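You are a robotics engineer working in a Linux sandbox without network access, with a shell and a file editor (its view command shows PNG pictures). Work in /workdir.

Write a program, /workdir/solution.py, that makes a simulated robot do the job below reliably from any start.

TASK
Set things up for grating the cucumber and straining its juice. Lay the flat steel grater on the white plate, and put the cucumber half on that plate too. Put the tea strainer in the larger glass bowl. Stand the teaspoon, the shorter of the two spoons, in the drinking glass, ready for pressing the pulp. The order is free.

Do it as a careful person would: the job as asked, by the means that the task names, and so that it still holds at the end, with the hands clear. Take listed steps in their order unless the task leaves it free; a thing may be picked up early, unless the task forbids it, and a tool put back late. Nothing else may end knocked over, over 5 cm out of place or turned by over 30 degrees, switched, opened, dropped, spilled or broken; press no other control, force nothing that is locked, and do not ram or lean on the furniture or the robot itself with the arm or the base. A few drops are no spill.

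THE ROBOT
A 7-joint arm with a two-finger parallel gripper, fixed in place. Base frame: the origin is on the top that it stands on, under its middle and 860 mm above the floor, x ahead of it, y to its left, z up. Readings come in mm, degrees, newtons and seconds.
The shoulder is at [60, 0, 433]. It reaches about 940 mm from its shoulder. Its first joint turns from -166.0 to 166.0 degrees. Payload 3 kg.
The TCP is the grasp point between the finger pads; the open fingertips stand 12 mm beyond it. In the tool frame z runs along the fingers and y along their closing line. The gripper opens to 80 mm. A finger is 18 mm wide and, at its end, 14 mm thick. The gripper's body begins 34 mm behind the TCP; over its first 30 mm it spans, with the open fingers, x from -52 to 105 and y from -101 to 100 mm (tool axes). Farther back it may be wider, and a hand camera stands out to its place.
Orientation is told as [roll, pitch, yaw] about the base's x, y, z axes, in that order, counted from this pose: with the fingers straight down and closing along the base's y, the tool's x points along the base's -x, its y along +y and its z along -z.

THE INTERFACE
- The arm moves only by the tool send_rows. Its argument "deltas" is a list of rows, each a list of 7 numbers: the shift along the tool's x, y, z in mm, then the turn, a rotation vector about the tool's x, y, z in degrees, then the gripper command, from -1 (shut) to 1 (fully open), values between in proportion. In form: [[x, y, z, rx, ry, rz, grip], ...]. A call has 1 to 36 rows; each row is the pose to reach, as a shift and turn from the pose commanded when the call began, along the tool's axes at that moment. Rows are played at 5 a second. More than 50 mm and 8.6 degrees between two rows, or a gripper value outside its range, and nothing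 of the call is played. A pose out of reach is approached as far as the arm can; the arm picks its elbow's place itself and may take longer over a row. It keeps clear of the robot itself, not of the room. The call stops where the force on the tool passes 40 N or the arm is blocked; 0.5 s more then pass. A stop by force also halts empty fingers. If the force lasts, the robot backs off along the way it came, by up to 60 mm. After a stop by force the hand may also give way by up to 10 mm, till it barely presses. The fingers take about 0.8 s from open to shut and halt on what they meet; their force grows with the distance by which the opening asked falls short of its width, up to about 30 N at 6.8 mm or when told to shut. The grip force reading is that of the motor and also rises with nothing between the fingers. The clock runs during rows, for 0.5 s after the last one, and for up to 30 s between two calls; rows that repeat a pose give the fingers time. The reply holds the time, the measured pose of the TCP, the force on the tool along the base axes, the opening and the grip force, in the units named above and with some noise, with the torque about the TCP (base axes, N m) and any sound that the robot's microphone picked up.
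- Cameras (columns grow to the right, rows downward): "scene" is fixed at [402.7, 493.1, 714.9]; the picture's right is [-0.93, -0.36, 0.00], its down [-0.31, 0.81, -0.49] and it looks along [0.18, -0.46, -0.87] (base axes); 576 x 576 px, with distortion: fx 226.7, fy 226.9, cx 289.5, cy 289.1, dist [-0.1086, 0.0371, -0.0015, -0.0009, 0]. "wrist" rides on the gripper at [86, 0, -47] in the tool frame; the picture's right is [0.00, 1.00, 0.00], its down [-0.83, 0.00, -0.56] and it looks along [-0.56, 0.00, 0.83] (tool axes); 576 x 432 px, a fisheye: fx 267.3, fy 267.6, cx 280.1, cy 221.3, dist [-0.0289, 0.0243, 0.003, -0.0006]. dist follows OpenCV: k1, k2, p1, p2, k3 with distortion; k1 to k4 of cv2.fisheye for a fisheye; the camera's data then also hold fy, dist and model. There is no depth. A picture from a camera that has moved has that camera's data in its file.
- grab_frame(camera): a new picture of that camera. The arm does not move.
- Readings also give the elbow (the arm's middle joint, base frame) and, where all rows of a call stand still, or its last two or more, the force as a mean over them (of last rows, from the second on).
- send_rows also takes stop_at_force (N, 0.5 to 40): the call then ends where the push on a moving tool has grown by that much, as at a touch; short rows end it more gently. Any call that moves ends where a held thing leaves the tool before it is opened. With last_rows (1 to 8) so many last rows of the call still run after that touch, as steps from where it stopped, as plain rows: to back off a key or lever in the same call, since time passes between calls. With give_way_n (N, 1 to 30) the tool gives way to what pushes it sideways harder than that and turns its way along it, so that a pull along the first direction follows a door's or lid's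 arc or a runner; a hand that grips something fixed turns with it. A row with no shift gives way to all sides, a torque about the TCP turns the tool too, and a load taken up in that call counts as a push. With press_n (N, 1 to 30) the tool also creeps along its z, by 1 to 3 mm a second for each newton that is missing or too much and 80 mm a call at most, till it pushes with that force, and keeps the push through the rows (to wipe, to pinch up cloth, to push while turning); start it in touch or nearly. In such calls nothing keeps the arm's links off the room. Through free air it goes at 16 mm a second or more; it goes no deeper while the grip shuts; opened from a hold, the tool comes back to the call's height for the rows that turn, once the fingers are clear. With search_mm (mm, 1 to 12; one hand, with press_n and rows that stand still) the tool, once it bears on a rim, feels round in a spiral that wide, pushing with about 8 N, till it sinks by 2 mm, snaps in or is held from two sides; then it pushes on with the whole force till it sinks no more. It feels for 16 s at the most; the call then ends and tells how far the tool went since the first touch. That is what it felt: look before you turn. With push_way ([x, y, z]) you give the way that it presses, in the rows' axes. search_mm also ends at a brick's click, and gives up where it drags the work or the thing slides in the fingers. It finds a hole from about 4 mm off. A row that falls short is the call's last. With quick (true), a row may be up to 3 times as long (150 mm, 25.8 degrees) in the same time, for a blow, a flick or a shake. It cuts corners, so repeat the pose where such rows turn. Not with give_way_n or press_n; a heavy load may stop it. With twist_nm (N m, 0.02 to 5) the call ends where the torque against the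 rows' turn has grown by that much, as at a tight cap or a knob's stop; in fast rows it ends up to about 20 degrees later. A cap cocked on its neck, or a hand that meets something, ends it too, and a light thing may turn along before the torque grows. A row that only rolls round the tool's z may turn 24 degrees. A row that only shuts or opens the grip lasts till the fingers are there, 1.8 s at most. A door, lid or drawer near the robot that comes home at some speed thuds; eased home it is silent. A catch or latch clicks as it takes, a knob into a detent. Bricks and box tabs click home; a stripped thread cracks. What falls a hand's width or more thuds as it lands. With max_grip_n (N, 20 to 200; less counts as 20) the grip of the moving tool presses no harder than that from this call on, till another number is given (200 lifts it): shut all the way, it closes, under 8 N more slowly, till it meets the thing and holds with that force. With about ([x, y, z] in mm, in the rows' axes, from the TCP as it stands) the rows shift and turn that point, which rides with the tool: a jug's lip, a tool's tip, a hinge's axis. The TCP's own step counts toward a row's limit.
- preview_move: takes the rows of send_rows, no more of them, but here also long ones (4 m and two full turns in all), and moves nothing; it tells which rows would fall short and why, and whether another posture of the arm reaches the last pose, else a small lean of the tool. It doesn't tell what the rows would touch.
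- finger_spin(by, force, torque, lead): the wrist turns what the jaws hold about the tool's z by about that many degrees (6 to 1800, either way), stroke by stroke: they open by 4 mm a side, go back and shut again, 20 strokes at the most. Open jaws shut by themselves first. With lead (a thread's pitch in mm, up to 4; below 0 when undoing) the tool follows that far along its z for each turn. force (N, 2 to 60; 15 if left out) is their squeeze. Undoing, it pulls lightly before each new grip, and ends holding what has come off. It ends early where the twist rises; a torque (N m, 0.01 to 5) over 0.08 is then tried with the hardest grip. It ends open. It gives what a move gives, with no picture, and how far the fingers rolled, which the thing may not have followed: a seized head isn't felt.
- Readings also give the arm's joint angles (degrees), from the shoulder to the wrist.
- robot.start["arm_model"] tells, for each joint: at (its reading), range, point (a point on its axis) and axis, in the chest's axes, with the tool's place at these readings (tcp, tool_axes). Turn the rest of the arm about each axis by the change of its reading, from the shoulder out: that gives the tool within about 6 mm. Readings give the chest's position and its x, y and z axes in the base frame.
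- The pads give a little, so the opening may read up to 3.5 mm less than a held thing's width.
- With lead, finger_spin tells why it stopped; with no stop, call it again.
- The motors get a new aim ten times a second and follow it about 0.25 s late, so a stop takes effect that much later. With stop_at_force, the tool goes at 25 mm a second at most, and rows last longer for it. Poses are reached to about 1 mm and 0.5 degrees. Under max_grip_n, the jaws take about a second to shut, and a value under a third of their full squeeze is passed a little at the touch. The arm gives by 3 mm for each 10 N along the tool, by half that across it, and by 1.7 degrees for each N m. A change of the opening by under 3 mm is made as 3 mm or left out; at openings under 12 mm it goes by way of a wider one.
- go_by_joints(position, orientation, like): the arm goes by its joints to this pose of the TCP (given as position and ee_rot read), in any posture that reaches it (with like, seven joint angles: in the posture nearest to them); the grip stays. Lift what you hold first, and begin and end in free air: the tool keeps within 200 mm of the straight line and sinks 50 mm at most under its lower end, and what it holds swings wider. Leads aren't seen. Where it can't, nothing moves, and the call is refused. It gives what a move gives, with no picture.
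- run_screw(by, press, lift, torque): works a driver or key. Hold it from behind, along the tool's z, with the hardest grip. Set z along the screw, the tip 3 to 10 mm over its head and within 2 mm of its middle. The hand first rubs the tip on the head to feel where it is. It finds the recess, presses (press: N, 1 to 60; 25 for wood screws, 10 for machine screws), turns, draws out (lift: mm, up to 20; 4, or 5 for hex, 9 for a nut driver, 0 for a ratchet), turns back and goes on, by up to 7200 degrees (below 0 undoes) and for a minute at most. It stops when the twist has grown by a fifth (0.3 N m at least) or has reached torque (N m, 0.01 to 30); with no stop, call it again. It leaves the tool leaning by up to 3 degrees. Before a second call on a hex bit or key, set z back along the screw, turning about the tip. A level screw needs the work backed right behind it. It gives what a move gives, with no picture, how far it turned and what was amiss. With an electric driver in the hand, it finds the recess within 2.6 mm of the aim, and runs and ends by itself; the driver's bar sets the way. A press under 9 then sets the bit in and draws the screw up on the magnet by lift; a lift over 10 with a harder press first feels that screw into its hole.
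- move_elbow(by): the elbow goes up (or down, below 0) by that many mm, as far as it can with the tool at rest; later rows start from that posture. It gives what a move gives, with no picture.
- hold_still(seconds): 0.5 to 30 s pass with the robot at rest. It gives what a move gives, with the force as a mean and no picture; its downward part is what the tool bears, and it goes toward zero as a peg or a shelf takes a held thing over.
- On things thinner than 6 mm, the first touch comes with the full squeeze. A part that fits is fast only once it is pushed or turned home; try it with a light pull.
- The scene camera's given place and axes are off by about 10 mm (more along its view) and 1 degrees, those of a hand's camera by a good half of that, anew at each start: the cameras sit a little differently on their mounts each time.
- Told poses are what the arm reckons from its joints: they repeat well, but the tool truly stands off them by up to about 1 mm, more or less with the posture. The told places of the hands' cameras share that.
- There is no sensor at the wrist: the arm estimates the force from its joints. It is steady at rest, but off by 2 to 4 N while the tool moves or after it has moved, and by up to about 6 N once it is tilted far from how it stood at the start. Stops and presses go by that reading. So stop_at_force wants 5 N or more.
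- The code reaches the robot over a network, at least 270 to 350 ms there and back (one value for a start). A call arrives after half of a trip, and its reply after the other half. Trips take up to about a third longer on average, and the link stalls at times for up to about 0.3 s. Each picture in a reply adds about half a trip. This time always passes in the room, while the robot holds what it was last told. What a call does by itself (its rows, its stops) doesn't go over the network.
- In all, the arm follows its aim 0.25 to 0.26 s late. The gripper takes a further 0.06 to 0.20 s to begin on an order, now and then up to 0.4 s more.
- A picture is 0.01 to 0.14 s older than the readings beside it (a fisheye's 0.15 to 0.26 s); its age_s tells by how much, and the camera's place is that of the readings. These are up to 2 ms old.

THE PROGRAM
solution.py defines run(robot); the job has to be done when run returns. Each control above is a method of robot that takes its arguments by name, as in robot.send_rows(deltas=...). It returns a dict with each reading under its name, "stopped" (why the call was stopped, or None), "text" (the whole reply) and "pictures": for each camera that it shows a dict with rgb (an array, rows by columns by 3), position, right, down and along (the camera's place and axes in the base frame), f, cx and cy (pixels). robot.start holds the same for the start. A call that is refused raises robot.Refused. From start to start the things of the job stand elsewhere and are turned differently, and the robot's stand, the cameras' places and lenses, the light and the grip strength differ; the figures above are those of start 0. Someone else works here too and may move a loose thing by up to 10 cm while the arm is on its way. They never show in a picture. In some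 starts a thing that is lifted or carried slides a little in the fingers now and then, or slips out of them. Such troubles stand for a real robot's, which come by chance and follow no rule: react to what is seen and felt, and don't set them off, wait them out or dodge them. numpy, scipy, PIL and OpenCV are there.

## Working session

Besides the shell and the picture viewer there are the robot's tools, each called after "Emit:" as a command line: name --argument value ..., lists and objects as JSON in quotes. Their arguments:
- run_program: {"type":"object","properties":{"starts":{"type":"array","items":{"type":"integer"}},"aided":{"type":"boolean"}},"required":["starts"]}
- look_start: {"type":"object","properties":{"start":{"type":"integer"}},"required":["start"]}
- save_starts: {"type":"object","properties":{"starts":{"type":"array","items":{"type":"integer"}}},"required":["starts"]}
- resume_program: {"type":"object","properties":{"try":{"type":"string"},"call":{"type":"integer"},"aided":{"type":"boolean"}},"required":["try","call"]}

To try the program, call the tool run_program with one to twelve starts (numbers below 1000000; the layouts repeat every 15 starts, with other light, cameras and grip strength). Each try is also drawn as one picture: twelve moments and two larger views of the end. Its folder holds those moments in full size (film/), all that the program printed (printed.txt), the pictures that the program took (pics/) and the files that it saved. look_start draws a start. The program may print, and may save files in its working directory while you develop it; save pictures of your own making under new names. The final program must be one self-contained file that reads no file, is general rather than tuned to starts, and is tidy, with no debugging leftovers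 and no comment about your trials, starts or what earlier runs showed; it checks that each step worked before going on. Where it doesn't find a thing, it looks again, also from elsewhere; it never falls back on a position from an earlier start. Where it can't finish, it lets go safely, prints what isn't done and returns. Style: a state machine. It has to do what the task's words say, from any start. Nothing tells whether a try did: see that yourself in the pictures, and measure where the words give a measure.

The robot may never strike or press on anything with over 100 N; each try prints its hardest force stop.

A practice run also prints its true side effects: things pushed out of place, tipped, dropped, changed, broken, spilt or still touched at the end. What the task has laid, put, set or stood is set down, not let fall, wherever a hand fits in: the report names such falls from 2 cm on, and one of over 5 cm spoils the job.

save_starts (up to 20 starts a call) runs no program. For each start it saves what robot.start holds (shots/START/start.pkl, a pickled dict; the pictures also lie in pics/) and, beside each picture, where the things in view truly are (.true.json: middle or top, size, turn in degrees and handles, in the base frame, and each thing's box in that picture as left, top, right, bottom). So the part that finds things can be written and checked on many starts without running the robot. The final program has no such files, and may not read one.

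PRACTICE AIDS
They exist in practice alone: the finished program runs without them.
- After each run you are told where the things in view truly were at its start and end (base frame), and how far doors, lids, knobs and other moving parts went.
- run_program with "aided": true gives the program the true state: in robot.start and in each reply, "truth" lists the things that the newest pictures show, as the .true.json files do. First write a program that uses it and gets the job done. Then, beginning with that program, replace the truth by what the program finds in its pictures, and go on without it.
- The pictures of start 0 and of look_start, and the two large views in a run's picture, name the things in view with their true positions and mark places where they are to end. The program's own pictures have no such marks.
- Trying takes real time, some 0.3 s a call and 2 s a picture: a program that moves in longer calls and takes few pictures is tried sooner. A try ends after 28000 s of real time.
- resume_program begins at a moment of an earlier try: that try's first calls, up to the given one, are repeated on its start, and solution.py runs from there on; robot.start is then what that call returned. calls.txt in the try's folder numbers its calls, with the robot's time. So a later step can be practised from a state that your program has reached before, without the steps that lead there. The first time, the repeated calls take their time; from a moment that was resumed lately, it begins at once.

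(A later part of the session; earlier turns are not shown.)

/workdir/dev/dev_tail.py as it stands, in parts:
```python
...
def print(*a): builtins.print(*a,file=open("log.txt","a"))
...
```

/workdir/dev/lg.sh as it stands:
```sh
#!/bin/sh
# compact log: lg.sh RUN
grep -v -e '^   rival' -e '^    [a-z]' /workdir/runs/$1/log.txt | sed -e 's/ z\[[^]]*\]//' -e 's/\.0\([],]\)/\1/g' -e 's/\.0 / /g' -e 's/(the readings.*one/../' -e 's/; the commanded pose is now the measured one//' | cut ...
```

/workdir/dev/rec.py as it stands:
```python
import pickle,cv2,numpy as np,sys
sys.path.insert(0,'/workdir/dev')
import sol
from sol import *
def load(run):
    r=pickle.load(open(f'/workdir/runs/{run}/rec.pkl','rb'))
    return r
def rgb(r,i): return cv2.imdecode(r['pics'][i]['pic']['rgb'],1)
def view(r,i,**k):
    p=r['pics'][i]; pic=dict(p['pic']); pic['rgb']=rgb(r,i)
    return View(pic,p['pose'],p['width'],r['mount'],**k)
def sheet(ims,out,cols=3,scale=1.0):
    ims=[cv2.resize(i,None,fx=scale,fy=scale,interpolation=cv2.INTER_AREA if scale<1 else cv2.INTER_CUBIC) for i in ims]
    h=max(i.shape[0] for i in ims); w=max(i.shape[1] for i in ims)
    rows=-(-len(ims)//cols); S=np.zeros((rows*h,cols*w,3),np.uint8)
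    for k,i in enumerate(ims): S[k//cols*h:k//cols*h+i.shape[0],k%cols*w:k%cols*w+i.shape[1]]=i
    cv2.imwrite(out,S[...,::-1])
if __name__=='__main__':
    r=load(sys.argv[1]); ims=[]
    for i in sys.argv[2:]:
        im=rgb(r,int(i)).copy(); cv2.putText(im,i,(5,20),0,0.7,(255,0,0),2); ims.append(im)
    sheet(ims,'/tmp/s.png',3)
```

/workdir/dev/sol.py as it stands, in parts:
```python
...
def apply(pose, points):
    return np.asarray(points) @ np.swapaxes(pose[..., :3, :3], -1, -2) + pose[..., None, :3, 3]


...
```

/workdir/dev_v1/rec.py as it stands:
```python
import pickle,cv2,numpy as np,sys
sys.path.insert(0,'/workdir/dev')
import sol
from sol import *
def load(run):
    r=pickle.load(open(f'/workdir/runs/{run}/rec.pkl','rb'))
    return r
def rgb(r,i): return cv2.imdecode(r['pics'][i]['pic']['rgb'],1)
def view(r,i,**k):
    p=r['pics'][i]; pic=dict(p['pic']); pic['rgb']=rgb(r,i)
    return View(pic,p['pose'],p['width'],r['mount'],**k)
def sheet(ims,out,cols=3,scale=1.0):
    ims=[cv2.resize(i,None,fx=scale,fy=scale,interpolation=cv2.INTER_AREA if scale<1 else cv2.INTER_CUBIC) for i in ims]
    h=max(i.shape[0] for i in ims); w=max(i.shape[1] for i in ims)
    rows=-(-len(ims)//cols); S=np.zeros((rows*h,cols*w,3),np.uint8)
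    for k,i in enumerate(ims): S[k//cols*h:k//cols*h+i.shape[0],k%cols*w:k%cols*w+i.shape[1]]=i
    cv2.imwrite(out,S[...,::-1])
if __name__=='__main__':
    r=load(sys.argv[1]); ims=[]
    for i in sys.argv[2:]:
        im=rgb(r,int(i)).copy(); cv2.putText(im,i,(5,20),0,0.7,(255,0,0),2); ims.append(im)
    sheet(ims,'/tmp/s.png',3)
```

```bash
cd /workdir/runs && for r in 16 18 23; do echo "#### $r"; ../dev/lg.sh 011_start$r | grep -v -e '   find ' -e '== ' -e '   down' -e 'Done'; done
```

```text
#### 16
   table [500, 285, 0] 0 1.56
   plan 2.7 parking False [32, 0, 2.5] 66 0 a-15 b0 cam- [4.5, 60.5, -0.7, 79, -11.1, 27.1, -148.5]
   track grater [860.8, 35.4, 0] 162 score 0.83 true [863, 36, 2] yaw 73 tilt 0 err 2.2 pic 21
   (truth: grater moved [863, 36, 2] -> [765, 19, 2] tilt 0 tcp [819.8, 49.4, 98.2] )
   track grater [875.7, 32.4, 0] 168 score 0 true [765, 19, 2] yaw 73 tilt 0 err 111.5 pic 22
GRASP: the grater has moved
   plan 2.1 parking False [32, 0, 2.5] 66 0 a-0 b-0 cam+ [0.6, 50.8, 1.9, 93.9, -2.5, 35.4, 21.9]
   track grater [763.3, 18.5, 0] 162.5 score 0.62 true [765, 19, 2] yaw 73 tilt 0 err 1.8 pic 29
   track grater [763.6, 19.5, 0] 163 score 0.52 true [765, 19, 2] yaw 73 tilt 0 err 1.5 pic 30
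   shut off [0.2, -0, 1.5] F [-1.5, 1.1, 4.9] w 64.1 gf 35.3 None
   hold w 64.1 score 0.46 [0, -3, -2] fit [762.5, 18.2, 88.9] 162.5 tilt 1.9 true [764, 19, 86] yaw 73 tilt 0 err 1.7 pic 31
   share 0.57 0.22 [43.8, 32.9, 0.5, 134.3, -4.5, 10.5, 18.6]
   hold w 64.1 score 0.48 [0, 3, 0] fit [445.1, 370.2, 85.6] -150.1 tilt 4.4 true [446, 372, 85] yaw 120 tilt 2 err 2 pic 32
   track plate [418.5, 326.7, 0] 0 score 0.45 true [419, 326, 11] yaw 91 tilt 0 err 0.9 pic 32
   !! send_rows call 83 stopped in row 7: the force on the tool changed by as much as was asked; the commanded pose now lies on the row's line, as far along as the tool got [416.9, 353.9, 26.9] w 64.1
   hold w 64.1 score 0.39 [0, 0, -4] fit [445, 370, 21] -150.1 tilt 8.7 true [446, 371, 19] yaw 120 tilt 5 err 1.4 pic 33
   placed grater score 0.67 met True [445, 370.5, 18.6] -149.2 tilt 6.6 true [446, 371, 19] yaw 120 tilt 5 err 1.1 pic 35
   plan 0.6 parking False [8, 0, 21] 38 0 a0 b-0 cam- [20, 27.7, -3.4, 141.5, 8.3, 10.9, 86]
   track cucumber half [503.5, 123.4, 0] -77.1 score 0.82 true [501, 125, 19] yaw -79 tilt 3 err 3 pic 40
   track cucumber half [503, 129, 0] -80.6 score 0.74 true [501, 125, 19] yaw -79 tilt 3 err 4.4 pic 41
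   shut off [-0, 0.4, 0.2] F [-0.4, 0, -0.2] w 38 gf 19.7 None
   hold w 38 score 0.7 [-6, 6, -6] fit [504.8, 117.5, 97.1] -77.1 tilt 6 true [502, 126, 104] yaw -76 tilt 3 err 8.9 pic 42
   share 0.58 0.37 [37, 30.1, -1.8, 138.3, 4, 11.9, 91.4]
   hold w 38 score 0.59 [-8, 6, -14] fit [451.3, 269.2, 88.1] -59.7 tilt 14.1 true [446, 278, 96] yaw -59 tilt 4 err 10.2 pic 43
   track plate [420.7, 326.5, 0] 0 score 0.52 true [419, 326, 11] yaw 91 tilt 0 err 1.8 pic 43
   hold w 38 score 0.58 [-2, 6, -2] fit [451.4, 272.9, 19.6] -59.9 tilt 2.1 true [448, 277, 26] yaw -59 tilt 4 err 5.3 pic 44
   placed grater score 0.67 met True [445.6, 370.9, 19.9] -150 tilt 6.9 true [446, 371, 19] yaw 120 tilt 5 err 0.5 pic 46
   placed cucumber half score 0.98 met True [450.6, 278.2, 29.7] -60.1 tilt 7.4 true [448, 277, 25] yaw -59 tilt 4 err 2.9 pic 46
   plan 1.4 parking False [-10, 0, 21.6] 17 0 a0 b0 cam- [-9.7, 20.6, 0.3, 160.8, 3.6, -1.5, -14]
   track tea strainer [413.5, -61.6, 0] 1 score 0.74 true [412, -62, 24] yaw 1 tilt 0 err 1.5 pic 51
   track tea strainer [416.9, -61.4, 0] 2 score 0.5 true [412, -62, 24] yaw 1 tilt 0 err 4.9 pic 52
   shut off [0.1, 0.1, 0.2] F [-3.2, 1.4, 1.2] w 17.1 gf 35.1 None
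   !! send_rows call 144 stopped in row 6: the held thing left the tool [403.3, -61.4, 81.9] w 0.0
GRASP: the tea strainer has slipped out
   plan 1.6 parking False [-10, 0, 21.6] 17 0 a0 b0 cam- [-10.6, 19.6, 0.1, 165.1, 0.5, -4.7, -11]
   track tea strainer [387.7, -59, 0] 0.6 score 0.72 true [385, -60, 24] yaw 1 tilt 3 err 2.8 pic 57
   track tea strainer [389.7, -59.5, 0] 0.2 score 0.5 true [385, -60, 24] yaw 1 tilt 3 err 4.8 pic 58
   shut off [0.1, -0.7, 0.1] F [-1.7, -1, 2.5] w 17.1 gf 35 None
   hold w 17.1 score 0.45 [2, 3, 0] fit [384.8, -59, 105.4] 0.6 tilt 0.1 true [385, -59, 109] yaw 1 tilt 2 err 0.2 pic 59
   share 0.23 0.77 [72.6, 27.2, 1.4, 124.3, -4.2, 61.3, -2.7]
   hold w 16.9 score 0.4 [0, 0, 4] fit [278.9, 407.4, 186.8] 10.9 tilt 28.6 true [279, 408, 189] yaw 11 tilt 28 err 0.6 pic 60
   share 0.25 0.53 [70.7, 24.9, 2.3, 128, 6.7, 55.3, 8]
   hold w 16.9 score 0.42 [0, 3, 6] fit [173.3, 426.5, 147.9] 59.9 tilt 38.7 true [175, 428, 154] yaw 60 tilt 32 err 2.2 pic 61
CARRY: the tea strainer has slid in the fingers
   share 0.29 0.25 [74.8, 21.9, -1.1, 132.5, 2.7, 48.4, 1.6]
   hold w 16.9 score 0.43 [0, 0, 0] fit [180.2, 424.7, 151.4] 70.1 tilt 32.7 true [181, 426, 157] yaw 70 tilt 26 err 1.5 pic 62
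   hold w 16.9 score 0.45 [0, 3, 2] fit [179.8, 423.6, 53.8] 70.1 tilt 34.7 true [181, 426, 63] yaw 70 tilt 26 err 2.7 pic 63
   (truth: tea strainer moved [181, 426, 63] -> [182, 428, 57] tilt 33 tcp [178.9, 418.9, 64.9] )
   placed tea strainer score 0.71 met True [182.1, 428.4, 57] 67.7 tilt 32.4 true [182, 428, 57] yaw 70 tilt 33 err 0.5 pic 65
   plan 3.2 parking False [-38, 0, 4.3] 7 0 a15 b-0 cam+ [12.5, 58.1, 0.3, 78.9, 20.5, 46.3, 70.3]
   track teaspoon [735.2, 235.3, 0] 107.4 score 0.52 true [734, 236, 7] yaw 108 tilt 0 err 1.4 pic 70
   track teaspoon [734.6, 235.1, 0] 108.2 score 0.46 true [734, 236, 7] yaw 108 tilt 0 err 1.1 pic 71
   shut off [0.5, 0.1, 1.3] F [-2.6, 0, 3.4] w 7 gf 35 None
   hold w 7 score 0.24 [0, 0, 4] fit [737.9, 223.9, 92.8] 107.4 tilt 4 true [738, 225, 90] yaw 107 tilt 0 err 1.1 pic 72
   share 0.12 2.26 [20.7, 59.2, 6.7, 63.6, 37.1, 93.4, -134.2]
   hold w 7 score 0.26 [10, 0, 18] fit [581.2, 334, 172.3] 129.9 tilt 30.3 true [583, 325, 156] yaw 139 tilt 26 err 9.2 pic 73
   share 0 3.07 [24.7, 49.8, -2.8, 85.8, 71, 80.6, -135.4]
   refused 2 [26.7, 49.9, 0.7, 80.2, 4.3, 76, 70] [24.7, 49.8, -2.8, 85.8, 71, 80.6, -135.4] [613.3, 301.7, 165.1] [604, 415.3, 221.5]
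   hold w 7 score 0.39 [0, 6, 6] fit [611.1, 404.2, 177.2] -59.9 tilt 55 true [602, 418, 182] yaw -63 tilt 84 err 16.5 pic 74
CARRY: the teaspoon has slid in the fingers
CARRY: no way to set the teaspoon down
   hold w 7 score 0.43 [-6, 6, 10] fit [588.7, 359.9, 183.1] -26.6 tilt 40.3 true [580, 356, 170] yaw -49 tilt 33 err 9.5 pic 75
CARRY: no way to set the teaspoon down
   hold w 7 score 0.4 [0, 0, 0] fit [589, 361.3, 182.4] -26.6 tilt 40.5 true [580, 357, 170] yaw -49 tilt 33 err 10 pic 76
CARRY: no way to set the teaspoon down
   share 0 3.14 [20.6, 42.2, 0.4, 106.8, -4.6, 53.7, -185.4]
   hold w 7 score 0.46 [0, 0, 0] fit [600.8, 204.7, 82.3] 29.9 tilt 0.3 true [592, 200, 70] yaw 29 tilt 39 err 10 pic 77
   hold w 7.4 score 0.19 [-22, 3, 8] fit [582.7, 194.8, 19.3] 29.8 tilt 8.1 true [598, 204, 16] yaw 30 tilt 11 err 17.9 pic 78
   (truth: teaspoon moved [598, 204, 16] -> [596, 202, 7] tilt 5 tcp [570.1, 187, 25.7] )
   plan 3.1 parking False [-17, 0, 8.1] 7 0 a15 b-0 cam+ [12.9, 36.8, 4.4, 132.5, -11.3, -3.9, -182]
   track teaspoon [596.1, 201, 0] 29.7 score 0.63 true [596, 202, 7] yaw 30 tilt 5 err 1 pic 83
   track teaspoon [596.3, 201.2, 0] 29.5 score 0.48 true [596, 202, 7] yaw 30 tilt 5 err 0.9 pic 84
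   shut off [0.1, 0.4, 1.2] F [-1.3, -2.2, 4.6] w 6.3 gf 35.2 None
   hold w 6.3 score 0.56 [2, 0, 0] fit [587.3, 196.4, 91.7] 29.7 tilt 0 true [586, 197, 91] yaw 30 tilt 5 err 1.4 pic 85
   share 0.43 2.94 [26.5, 56.6, -0.7, 68.1, 37.3, 86.3, -137.4]
   hold w 6.3 score 0.32 [0, 3, -4] fit [603.5, 399.8, 174.8] -29.8 tilt 64.9 true [605, 400, 178] yaw -29 tilt 62 err 1.5 pic 86
   track drinking glass [616.7, 392.1, 0] 0 score 0.59 true [616, 393, 46] yaw -129 tilt 0 err 1.2 pic 86
CARRY: the teaspoon has slid in the fingers
   share 0.52 1.99 [27.8, 54.1, -1.3, 71.4, 35.4, 82.5, -137.1]
   hold w 6.3 score 0.33 [0, 0, 0] fit [605.5, 398.6, 176.7] -29.9 tilt 61.1 true [607, 399, 180] yaw -29 tilt 59 err 1.6 pic 87
   track drinking glass [616.1, 391.1, 0] 0 score 0.56 true [616, 393, 46] yaw -129 tilt 0 err 1.9 pic 87
   hold w 6.3 score 0.3 [-4, 0, 6] fit [604.4, 398.1, 135.8] -29.9 tilt 55.1 true [606, 398, 135] yaw -29 tilt 59 err 1.6 pic 88
   hold w 6.3 score 0.29 [-2, 0, 6] fit [605.1, 397.3, 74.3] -29.9 tilt 55.1 true [606, 398, 76] yaw -29 tilt 59 err 1.1 pic 89
   (truth: teaspoon moved [606, 398, 76] -> [601, 398, 67] tilt 54 tcp [603.8, 398.3, 94.5] )
   placed teaspoon score 0.26 met True [601.2, 396.5, 72.2] -15.4 tilt 97.7 true [601, 398, 67] yaw -26 tilt 54 err 1.5 pic 91
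#### 18
   table [551.9, 242.2, 0] 0.75 1.62
   plan 2.3 parking False [32, 0, 2.5] 66 0 a-15 b-0 cam- [-7.6, 60.2, 0.1, 80.1, 1.9, 24.7, -185.1]
   track grater [856.1, -101.5, 0] 175.8 score 0.75 true [859, -102, 2] yaw 87 tilt 0 err 2.9 pic 21
   track grater [856.5, -101.2, 0] 175.6 score 0.57 true [859, -102, 2] yaw 87 tilt 0 err 2.6 pic 22
   !! send_rows call 54 stopped in row 5: the force on the tool changed by as much as was asked; the commanded pose now lies on the row's line, as far along as the tool got [824.2, -99.2, 14.6] w 79.9
   shut off [-0, -0, 1.4] F [-0.8, 1, -1.1] w 64.1 gf 33.1 None
   hold w 64.1 score 0.48 [2, 0, 0] fit [846.8, -101.1, 85.6] 175.8 tilt 0.4 true [848, -101, 85] yaw 86 tilt 0 err 1.2 pic 23
   share 0.51 0.62 [53, 37.6, -14.7, 137.8, 24.6, -9.8, -162.6]
   hold w 64.1 score 0.43 [0, 0, 0] fit [541.4, 252.6, 88.3] 179.9 tilt 4.4 true [542, 253, 88] yaw 91 tilt 4 err 0.7 pic 24
   track plate [496.5, 229.8, 0] 0 score 0.59 true [498, 227, 11] yaw -73 tilt 0 err 3.2 pic 24
   hold w 64.1 score 0.36 [-4, 0, -2] fit [536.6, 253.8, 16.5] 180 tilt 2.5 true [541, 254, 19] yaw 91 tilt 5 err 4.4 pic 25
   placed grater score 0.7 met True [537.5, 255.3, 18.9] -179.7 tilt 7.9 true [541, 254, 19] yaw 91 tilt 5 err 3.7 pic 27
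   plan 0.7 parking False [8, 0, 21] 38 0 a-0 b0 cam+ [-1.2, 30.6, -3, 134.7, 6.1, 14.8, -52.3]
   track cucumber half [562.6, -42.5, 0] -133.8 score 0.83 true [559, -41, 19] yaw -135 tilt 3 err 3.9 pic 32
   track cucumber half [552.2, -50.6, 0] -139.9 score 0.63 true [559, -41, 19] yaw -135 tilt 3 err 11.7 pic 33
GRASP: the cucumber half has moved
   plan 0.6 parking False [8, 0, 21] 38 0 a-0 b0 cam+ [-10.3, 30.7, 3.6, 134.4, -7.1, 15, -47.9]
   track cucumber half [562.6, -41.7, 0] -134.2 score 0.83 true [559, -41, 19] yaw -135 tilt 3 err 3.7 pic 38
   track cucumber half [556.6, -45.3, 0] -138.2 score 0.63 true [559, -41, 19] yaw -135 tilt 3 err 4.9 pic 39
   shut off [0.3, 0.3, 0.1] F [-0.7, -0.5, -0.8] w 37.8 gf 19.2 None
   hold w 37.8 score 0.54 [12, 0, -2] fit [554, -50.9, 104.3] -134.2 tilt 2.1 true [561, -43, 104] yaw -133 tilt 3 err 10.6 pic 40
   share 0.68 0.31 [22.2, 28.6, -0.1, 142, 1, 9.5, -28.9]
   hold w 37.8 score 0.58 [12, 0, 0] fit [479.5, 166.5, 96.7] -129.7 tilt 0.1 true [486, 175, 97] yaw -129 tilt 3 err 10.7 pic 41
   track plate [496.8, 227.1, 0] 0 score 0.63 true [498, 227, 11] yaw -73 tilt 0 err 1.2 pic 41
   hold w 37.8 score 0.54 [12, 0, -2] fit [479.5, 165, 26.3] -129.8 tilt 2.1 true [486, 174, 27] yaw -129 tilt 3 err 11.1 pic 42
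   placed grater score 0.69 met True [539.6, 254.2, 20] -179.4 tilt 7.2 true [541, 254, 19] yaw 91 tilt 5 err 1.4 pic 44
   placed cucumber half score 0.99 met True [489.3, 175.4, 32] -129.1 tilt 17.8 true [486, 174, 25] yaw -129 tilt 3 err 3.6 pic 44
   plan 2.8 parking False [-10, 0, 21.6] 17 0 a0 b-4 cam- [5.4, 18.6, -7.5, 166.5, 7.4, -2, 41.2]
   track tea strainer [333.5, -40.9, 0] -50 score 0.74 true [334, -39, 24] yaw -51 tilt 0 err 1.9 pic 49
   track tea strainer [336.3, -44.3, 0] -50.8 score 0.37 true [334, -39, 24] yaw -51 tilt 0 err 5.7 pic 50
   shut off [-0.1, -0.3, 0.2] F [-0.6, 0.5, 0.9] w 16.9 gf 33.1 None
   hold w 16.9 score 0.26 [2, 6, -10] fit [364.5, -40.6, 104.9] -49.3 tilt 10 true [366, -43, 109] yaw -49 tilt 2 err 2.9 pic 51
   share 0.22 2 [52.2, 28.9, 10.6, 126.1, 43.1, 53.9, 36.6]
   hold w 16.9 score 0.26 [0, 3, 0] fit [316.7, 470, 195.5] -45.6 tilt 30.9 true [317, 465, 201] yaw -40 tilt 33 err 5 pic 52
   share 0.23 1.58 [51.8, 28.5, 10.7, 126.4, 42.9, 54.2, 36.6]
   hold w 16.9 score 0.23 [0, 0, -2] fit [195.7, 459.2, 151.8] -10 tilt 30.9 true [202, 458, 155] yaw -9 tilt 43 err 6.5 pic 53
   hold w 17.3 score 0.23 [0, 0, -2] fit [195.9, 459.9, 58] -9.7 tilt 28.4 true [203, 459, 62] yaw -9 tilt 39 err 7.1 pic 54
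   (truth: tea strainer moved [203, 459, 62] -> [200, 459, 57] tilt 33 tcp [194.7, 460.4, 65.8] )
   placed tea strainer score 0.76 met True [202.1, 458, 57.9] -9.4 tilt 35.1 true [200, 459, 57] yaw -9 tilt 33 err 2.4 pic 56
   plan 2.2 parking False [-38, 0, 4.3] 7 0 a25 b-0 cam+ [-4.3, 50.9, 4.7, 93.2, 30.4, 44.9, 56.4]
   track teaspoon [705.5, 104.2, 0] 98.8 score 0.62 true [706, 106, 7] yaw 99 tilt 0 err 1.8 pic 61
   track teaspoon [705.5, 104.7, 0] 98.5 score 0.54 true [706, 106, 7] yaw 99 tilt 0 err 1.4 pic 62
   shut off [0.9, 0.1, 1.2] F [0.4, 0.3, 3.7] w 7.2 gf 33 None
   hold w 7.2 score 0.67 [2, 0, -2] fit [707.4, 87.2, 90.1] 98.8 tilt 2.1 true [708, 87, 91] yaw 98 tilt 2 err 0.6 pic 63
   share 0.38 1.08 [33.3, 47.4, -2.1, 96.4, -1.4, -2.8, 3.7]
   hold w 7.2 score 0.49 [-2, 0, 2] fit [759.3, 433.9, 156.8] 127.4 tilt 32.1 true [759, 436, 157] yaw 127 tilt 31 err 2.1 pic 64
   share 0.33 1.15 [33.2, 47.9, -2.2, 97.1, -1.4, -5.9, 3.7]
   hold w 7.2 score 0.4 [2, 6, 0] fit [721, 403.6, 174.8] -150.3 tilt 66 true [717, 404, 179] yaw -151 tilt 66 err 4 pic 65
   hold w 7.2 score 0.5 [-2, 0, 2] fit [721.6, 404.1, 131.6] -150 tilt 64.1 true [718, 403, 134] yaw -150 tilt 66 err 3.8 pic 66
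   hold w 7.2 score 0.41 [-2, 0, 6] fit [718.9, 403.3, 72.6] -150 tilt 60 true [717, 403, 74] yaw -150 tilt 65 err 1.9 pic 67
   (truth: teaspoon moved [717, 403, 74] -> [714, 402, 67] tilt 53 tcp [725.5, 408.2, 113.9] )
   placed teaspoon score 0.48 met True [715, 402.4, 69.1] -152.3 tilt 52.1 true [714, 402, 67] yaw -151 tilt 53 err 1 pic 69
#### 23
   table [602.9, 240.3, 0] 0.5 1.66
   plan 6 parking False [-100, 0, 2.5] 30 0 a0 b-0 cam- [-8.4, 68.7, -0.9, 58.6, 1, 52.7, -65.1]
   track grater [875.2, -39.5, 0] 55.7 score 0.65 true [875, -39, 2] yaw -35 tilt 0 err 0.6 pic 20
   track grater [874.3, -40.9, 0] 55.9 score 0.45 true [875, -39, 2] yaw -35 tilt 0 err 2 pic 21
   !! send_rows call 54 stopped in row 1: the force on the tool passed its limit at 40 N .. [819.1, -121.7, 12.3] w 37.0
   shut off [0.2, 0.5, 1] F [0.7, 1.7, 2.6] w 37 gf 0 stopped in row 1: the force on the tool passed its limit at 40 N ..
GRASP: the grater has slipped out
   plan 6 parking False [-100, 0, 2.5] 30 0 a0 b0 cam- [-8.4, 68.9, -1, 58.4, 1.1, 52.8, -65.1]
   track grater [875.2, -40, 0] 56.1 score 0.67 true [876, -39, 2] yaw -35 tilt 0 err 1.2 pic 26
   track grater [875, -40.4, 0] 56.3 score 0.46 true [876, -39, 2] yaw -35 tilt 0 err 1.7 pic 27
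   shut off [-0.1, -0, 1] F [0, 1.2, 3.1] w 29.2 gf 28.6 None
   hold w 29.2 score 0.22 [-2, 0, 2] fit [875.9, -38.6, 82.4] 56.1 tilt 2.1 true [875, -39, 86] yaw -34 tilt 0 err 1 pic 28
   share 0.51 0.24 [20.4, 43.1, -0.3, 107.9, -8, 28.6, -92.7]
   hold w 29.2 score 0.26 [-2, 0, 2] fit [597.6, 298.6, 84.1] 120 tilt 6.3 true [598, 298, 88] yaw 30 tilt 4 err 0.7 pic 29
   track plate [558.1, 318.9, 0] 0 score 0.49 true [557, 322, 11] yaw -151 tilt 0 err 3.3 pic 29
   hold w 29.2 score 0.28 [-16, 0, 30] fit [603.1, 290.5, -30.7] 119.8 tilt 34.2 true [601, 294, 20] yaw 30 tilt 4 err 4.1 pic 30
   placed grater score 0.68 met True [599.6, 296, 19.1] 119.9 tilt 6.4 true [601, 294, 19] yaw 30 tilt 5 err 2.4 pic 32
   plan 0.6 parking False [8, 0, 21] 38 0 a0 b-0 cam- [-13.4, 40.8, 2.7, 112.4, -3.9, 26.9, -125.3]
   track cucumber half [653.4, -114, 0] 118.1 score 0.81 true [655, -117, 19] yaw 119 tilt 3 err 3.4 pic 37
   track cucumber half [656, -118.5, 0] 120.8 score 0.81 true [655, -117, 19] yaw 119 tilt 3 err 1.8 pic 38
   shut off [-0.3, 0.4, -0.5] F [0.9, 1.2, 0.4] w 38.2 gf 17.8 None
   hold w 38.2 score 0.79 [-8, 6, -12] fit [650, -107.7, 96.7] 118.1 tilt 12 true [655, -117, 105] yaw 118 tilt 3 err 10.6 pic 39
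   share 0.58 0.37 [31.9, 34.9, 2.6, 127.3, -4.8, 17.8, -131.4]
   hold w 38.2 score 0.82 [-8, 6, -14] fit [496.7, 306.2, 87.6] 169.9 tilt 14.1 true [507, 304, 96] yaw 170 tilt 3 err 10.6 pic 40
   track plate [552.4, 323.2, 0] 0 score 0.6 true [557, 322, 11] yaw -151 tilt 0 err 4.8 pic 40
   hold w 38.2 score 0.84 [-8, 6, -14] fit [494.9, 306, 18] 169.8 tilt 14.1 true [505, 304, 26] yaw 170 tilt 3 err 10.3 pic 41
   placed grater score 0.71 met True [598.2, 294.7, 21.3] 120.5 tilt 5.6 true [601, 294, 19] yaw 30 tilt 5 err 2.9 pic 43
   placed cucumber half score 0.99 met True [505.1, 302.5, 30] 170.4 tilt 15.4 true [505, 304, 25] yaw 170 tilt 3 err 1.5 pic 43
   plan 3.1 parking False [-10, 0, 21.6] 17 0 a35 b-0 cam+ [-9.2, 17.1, 0.7, 162.9, -21.4, 35.1, 0.3]
   track tea strainer [230.2, -54.5, 0] -167.3 score 0.59 true [231, -54, 24] yaw -167 tilt 0 err 0.9 pic 48
   track tea strainer [230.2, -54.5, 0] -166.7 score 0.43 true [231, -54, 24] yaw -167 tilt 0 err 0.9 pic 49
   shut off [-0.3, -0.4, 0.2] F [1.5, 2.5, 2.1] w 17.2 gf 28.8 None
   hold w 17.2 score 0.46 [0, 0, 2] fit [256.8, -48.1, 109.1] -167.3 tilt 2 true [257, -48, 108] yaw -168 tilt 0 err 0.2 pic 50
   share 0.27 0.53 [62.1, 29.9, 1.2, 122.8, -0.8, 27.4, 33.8]
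   hold w 17.2 score 0.5 [-2, 0, 0] fit [268, 377.5, 180.2] 146.5 tilt 24.8 true [267, 378, 181] yaw 147 tilt 25 err 1.1 pic 51
   hold w 17.2 score 0.4 [2, 0, -2] fit [670.8, -81.2, 188.4] 87.1 tilt 31.3 true [670, -82, 188] yaw 87 tilt 31 err 1.1 pic 52
   hold w 17.2 score 0.41 [0, 0, 0] fit [712.5, -196.4, 180.5] 57.3 tilt 25.6 true [712, -196, 180] yaw 57 tilt 25 err 0.6 pic 53
   hold w 17.2 score 0.4 [0, 0, 0] fit [760.8, -235.8, 180] 57.5 tilt 25.9 true [760, -236, 180] yaw 57 tilt 26 err 0.8 pic 54
SIGHT: the large bowl was not found
   share 0.28 0.68 [56.6, 26.1, 3.8, 130.1, 1.2, 24, 79]
   hold w 17.2 score 0.56 [0, 0, 2] fit [308.8, 467.3, 151.9] 160.1 tilt 30.9 true [309, 467, 152] yaw 160 tilt 33 err 0.4 pic 55
   hold w 17.2 score 0.47 [-2, 0, -2] fit [310.3, 467.1, 57.6] 159.9 tilt 33 true [309, 467, 57] yaw 160 tilt 33 err 1.4 pic 56
   placed tea strainer score 0.87 met True [307.2, 467.7, 57.3] 159.2 tilt 33.3 true [308, 468, 57] yaw 160 tilt 33 err 0.9 pic 58
   plan 3.9 parking True [-17, 0, 8.1] 7 0 a-30 b-0 cam- [16.6, 67.3, -4.4, 71.7, -22.2, 13.4, -141.1]
   track teaspoon [850, 197.1, 0] 176.3 score 0.82 true [851, 197, 7] yaw 176 tilt 0 err 1 pic 63
   track teaspoon [849.5, 196.8, 0] 177.2 score 0.49 true [851, 197, 7] yaw 176 tilt 0 err 1.5 pic 64
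   !! send_rows call 179 stopped in row 5: the force on the tool changed by as much as was asked; the commanded pose now lies on the row's line, as far along as the tool got [867.5, 195.9, 14.9] w 24.
   shut off [0.6, -0.2, 0.7] F [-2, -0.1, -1.6] w 6.2 gf 29.4 None
   hold w 6.2 score 0.45 [0, 0, -4] fit [825.8, 198.1, 92.1] 176.8 tilt 3.9 true [827, 198, 91] yaw 176 tilt 0 err 1.2 pic 65
   share 0 2.47 [3.8, 48, 2, 98.1, 1.6, 67.8, 4.2]
   hold w 6.2 score 0.47 [-2, 6, 2] fit [602.9, 60.2, 75.3] 0.4 tilt 1.9 true [604, 60, 81] yaw 0 tilt 4 err 1.1 pic 66
CARRY: the teaspoon has slid in the fingers
   share 0 1.59 [3.9, 46.2, 1.8, 100.2, 1.6, 65.5, 4.2]
   hold w 6.2 score 0.5 [0, 0, -2] fit [604, 59.8, 83.1] 0.6 tilt 2 true [605, 60, 88] yaw 0 tilt 2 err 1 pic 67
   hold w 6.2 score 0.34 [0, 3, -2] fit [603.5, 60.1, 6.3] 0.5 tilt 4 true [605, 60, 13] yaw 0 tilt 2 err 1.5 pic 68
   (truth: teaspoon moved [605, 60, 13] -> [605, 61, 7] tilt 0 tcp [588.6, 60.1, 21.4] )
   plan 5.4 parking False [-38, 0, 4.3] 7 0 a15 b0 cam+ [11.8, 33.6, -4.3, 141.4, -1.4, -9.8, -170.3]
   track teaspoon [602.3, 60.9, 0] 0.2 score 0.71 true [605, 61, 7] yaw 0 tilt 0 err 2.7 pic 73
   track teaspoon [602.9, 60.5, 0] 0.6 score 0.67 true [605, 61, 7] yaw 0 tilt 0 err 2.1 pic 74
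   shut off [-0.2, -0.3, 1] F [-0.7, 0.7, 2.4] w 7.1 gf 28.6 None
   hold w 7.1 score 0.56 [2, 0, -2] fit [592.5, 60.8, 90.1] 0.3 tilt 2.1 true [593, 61, 91] yaw 0 tilt 2 err 0.5 pic 75
   share 0.04 4.64 [31.6, 64, -3.1, 60.7, 112.9, 28.7, -131.7]
   hold w 7.1 score 0.35 [0, 0, 2] fit [775.5, 500.9, 156.1] -10.8 tilt 36.4 true [776, 501, 156] yaw -11 tilt 39 err 0.5 pic 76
   share 0 4.59 [30, 64.1, -1.1, 60.6, 114.7, 29.7, -135.1]
   hold w 7.1 score 0.45 [0, 0, 0] fit [815.3, 448.9, 186.9] -59.1 tilt 85.6 true [815, 449, 186] yaw -60 tilt 86 err 0.3 pic 77
   hold w 7.1 score 0.37 [0, 0, 0] fit [815.5, 448.2, 140.6] -59 tilt 85.6 true [815, 449, 141] yaw -60 tilt 86 err 1 pic 78
   hold w 7.1 score 0.38 [0, -3, -2] fit [814.7, 447.3, 82.3] -46.6 tilt 87.6 true [815, 449, 81] yaw -61 tilt 86 err 1.7 pic 79
   (truth: teaspoon moved [815, 449, 81] -> [819, 450, 67] tilt 54 tcp [808.7, 448.4, 121.4] )
   placed teaspoon score 0.46 met True [816.1, 455, 71] -103.8 tilt 87 true [819, 450, 67] yaw -85 tilt 54 err 5.8 pic 81
```

```bash
cd /workdir/dev
python rec.py 011_start16 72 73 74 75 77 78 59 61 62
```

```text
(no output)
```

View /tmp/s.png

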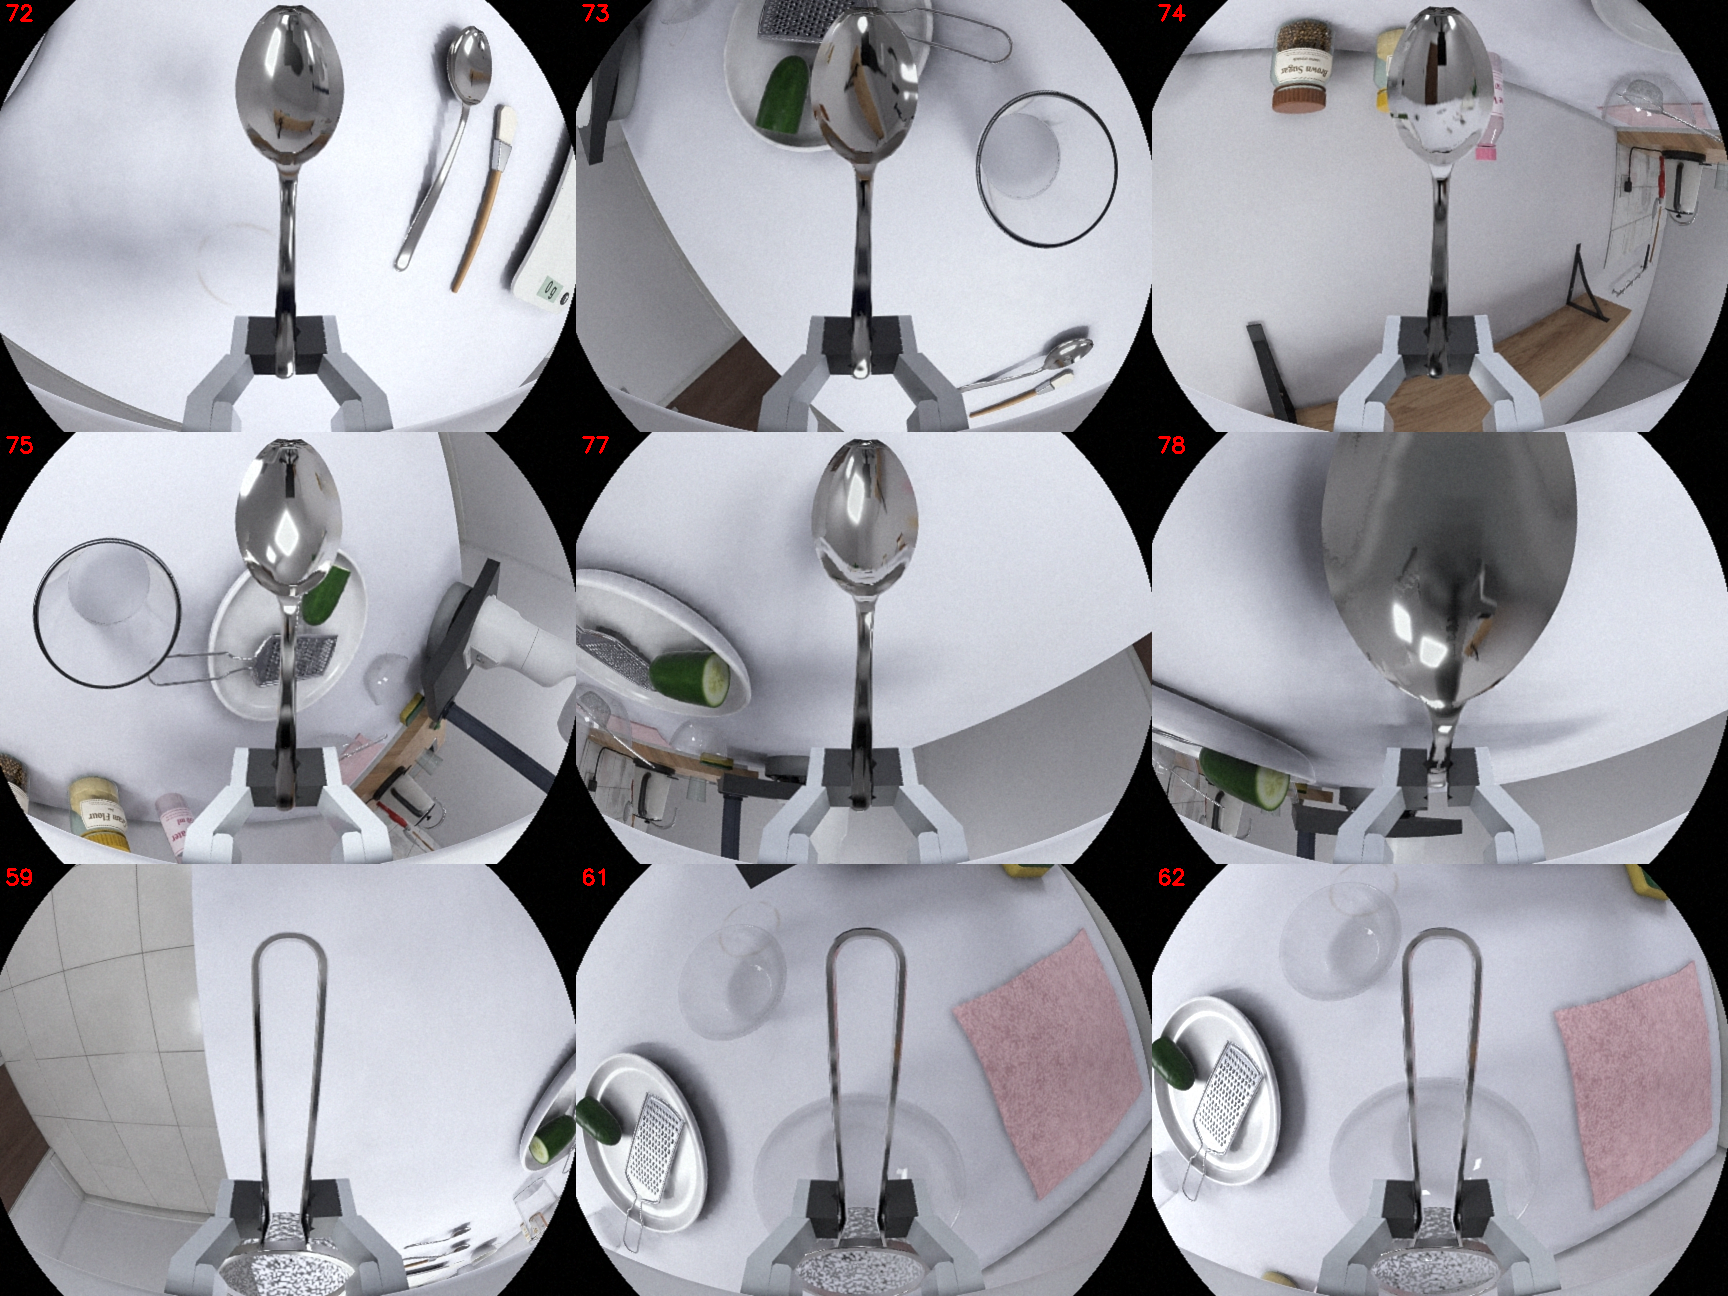

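```bash
cd /workdir/dev && cat > t14.py <<'E'
from rec import *
for run in sys.argv[1:]:
  r=load(run); last=None
  for e in r['rec']:
    if e['what']!='held': continue
    p=r['pics'][e['pic']]
    t=[t for t in p['truth'] if t['name']==e['name']]
    if not t: print(run,e['name'],e['pic'],'unseen'); continue
    t=t[0]; c=apply(np.linalg.inv(p['pose']),[t['centre']])[0]
    if last is None or last[0]!=e['name'] or p['call']-last[1]>14: c0=c; print(); print(run,e['name'],end=': ')
    last=e['name'],p['call']
    print(e['pic'],np.round(c-c0).astype(int),end=' ')
E
python t14.py 011_start16 011_start17 011_start18 011_start20 011_start23 010_start8 010_start12; python - <<'E'
from rec import *
r=load('011_start16'); print(r['pics'][72]['truth'][:3])
E
```

```text
011_start16 grater: 31 [0 0 0] 32 [0 0 1] 33 [ 0 -1  0] 
011_start16 cucumber half: 42 [0 0 0] 43 [0 1 0] 44 [0 0 0] 
011_start16 tea strainer: 59 [0 0 0] 60 [0 0 2] 61 [ 0 -1  2] 62 [0 0 2] 63 [1 0 2] 
011_start16 teaspoon: 72 [0 0 0] 73 [-1  1  1] 74 [-1  1  0] 75 [-1  0  1] 76 [-1  0  0] 77 [-1 -1  0] 78 [ -2  -1 -21] 
011_start16 teaspoon: 85 [0 0 0] 86 [-1  0  1] 87 [-1  0  0] 88 [-1  0  2] 89 [-1  0  0] 
011_start17 grater: 29 [0 0 0] 
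011_start17 cucumber half: 74 [0 0 0] 75 [0 0 1] 76 [0 1 0] 
011_start17 tea strainer: 85 [0 0 0] 86 [-1 -1 -1] 87 [ 1 -1 -1] 
011_start17 tea strainer: 94 [0 0 0] 95 [ 0 -1  0] 96 [ 0 -1  1] 97 [0 0 0] 
011_start17 teaspoon: 106 [0 0 0] 107 [1 0 1] 108 [3 3 8] 109 [3 2 8] 110 [ 0  2 -4] 
011_start18 grater: 23 [0 0 0] 24 [-1  0  0] 25 [-1  0 -1] 
011_start18 cucumber half: 40 [0 0 0] 41 [0 0 0] 42 [-1  0 -1] 
011_start18 tea strainer: 51 [0 0 0] 52 [0 0 0] 53 [0 0 0] 54 [ 0  1 -1] 
011_start18 teaspoon: 63 [0 0 0] 64 [0 1 0] 65 [0 2 1] 66 [1 0 0] 67 [1 0 0] 
011_start20 grater: 25 [0 0 0] 26 [0 0 1] 
011_start20 cucumber half: 84 [0 0 0] 85 [-1  0 -1] 86 [0 0 0] 
011_start20 tea strainer: 103 [0 0 0] 104 [0 0 1] 105 [0 0 2] 106 [0 0 2] 107 [0 0 2] 
011_start20 teaspoon: 116 [0 0 0] 
011_start20 teaspoon: 131 [0 0 0] 132 [0 0 1] 133 [1 0 0] 134 [1 0 0] 135 [0 0 0] 
011_start23 grater: 28 [0 0 0] 29 [ 0 -1  0] 30 [ 0 -1 -1] 
011_start23 cucumber half: 39 [0 0 0] 40 [0 0 0] 41 [0 0 1] 
011_start23 tea strainer: 50 [0 0 0] 51 [ 0 -1 -1] 52 [0 0 0] 53 [1 0 0] 54 [ 0 -1 -1] 55 [ 1  0 -1] 56 [ 0 -1  0] 
011_start23 teaspoon: 65 [0 0 0] 66 [0 0 0] 67 [-1  0  0] 68 [0 0 0] 
011_start23 teaspoon: 75 [0 0 0] 76 [0 0 0] 77 [1 1 0] 78 [-1  1  0] 79 [0 1 0] 
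010_start8 grater: 27 [0 0 0] 28 [-1  0 -1] 29 [0 1 0] 
010_start8 cucumber half: 38 [0 0 0] 39 [-1  0  1] 40 [-1  0  0] 
010_start8 tea strainer: 49 [0 0 0] 50 [ 0 -2  1] 51 [ 0 -1  1] 
010_start8 teaspoon: 65 [0 0 0] 66 [-1  1  0] 67 [0 1 0] 
010_start8 teaspoon: 73 [0 0 0] 74 [ 0 -1  0] 
010_start8 teaspoon: 85 [0 0 0] 86 [ 2  0 -7] 
010_start12 grater: 19 [0 0 0] 20 [0 0 0] 21 [ 0  1 -1] 
010_start12 cucumber half: 30 [0 0 0] 31 [ 0 -1  0] 32 [ 0 -1  0] 
010_start12 tea strainer: 48 [0 0 0] 49 [ 1 -1  1] 50 [0 0 0] 
010_start12 teaspoon: 59 [0 0 0] 60 [-1 -1 -1] 63 [-1  0  1] [{'name': 'grater', 'centre': [446.0, 371.0, 19.0], 'size': [69.0, 249.0, 6.0], 'yaw': 120.0, 'tilt': 5, 'foot_top_z': [5.0, 33.0]}, {'name': 'plate', 'centre': [419.0, 326.0, 11.0], 'size': [223.0, 223.0, 22.0], 'yaw': 91.0, 'tilt': 0, 'foot_top_z': [0.0, 22.0]}, {'name': 'cucumber half', 'centre': [448.0, 277.0, 25.0], 'size': [71.0, 41.0, 41.0], 'yaw': -59.0, 'tilt': 4, 'foot_top_z': [2.0, 48.0]}]
```

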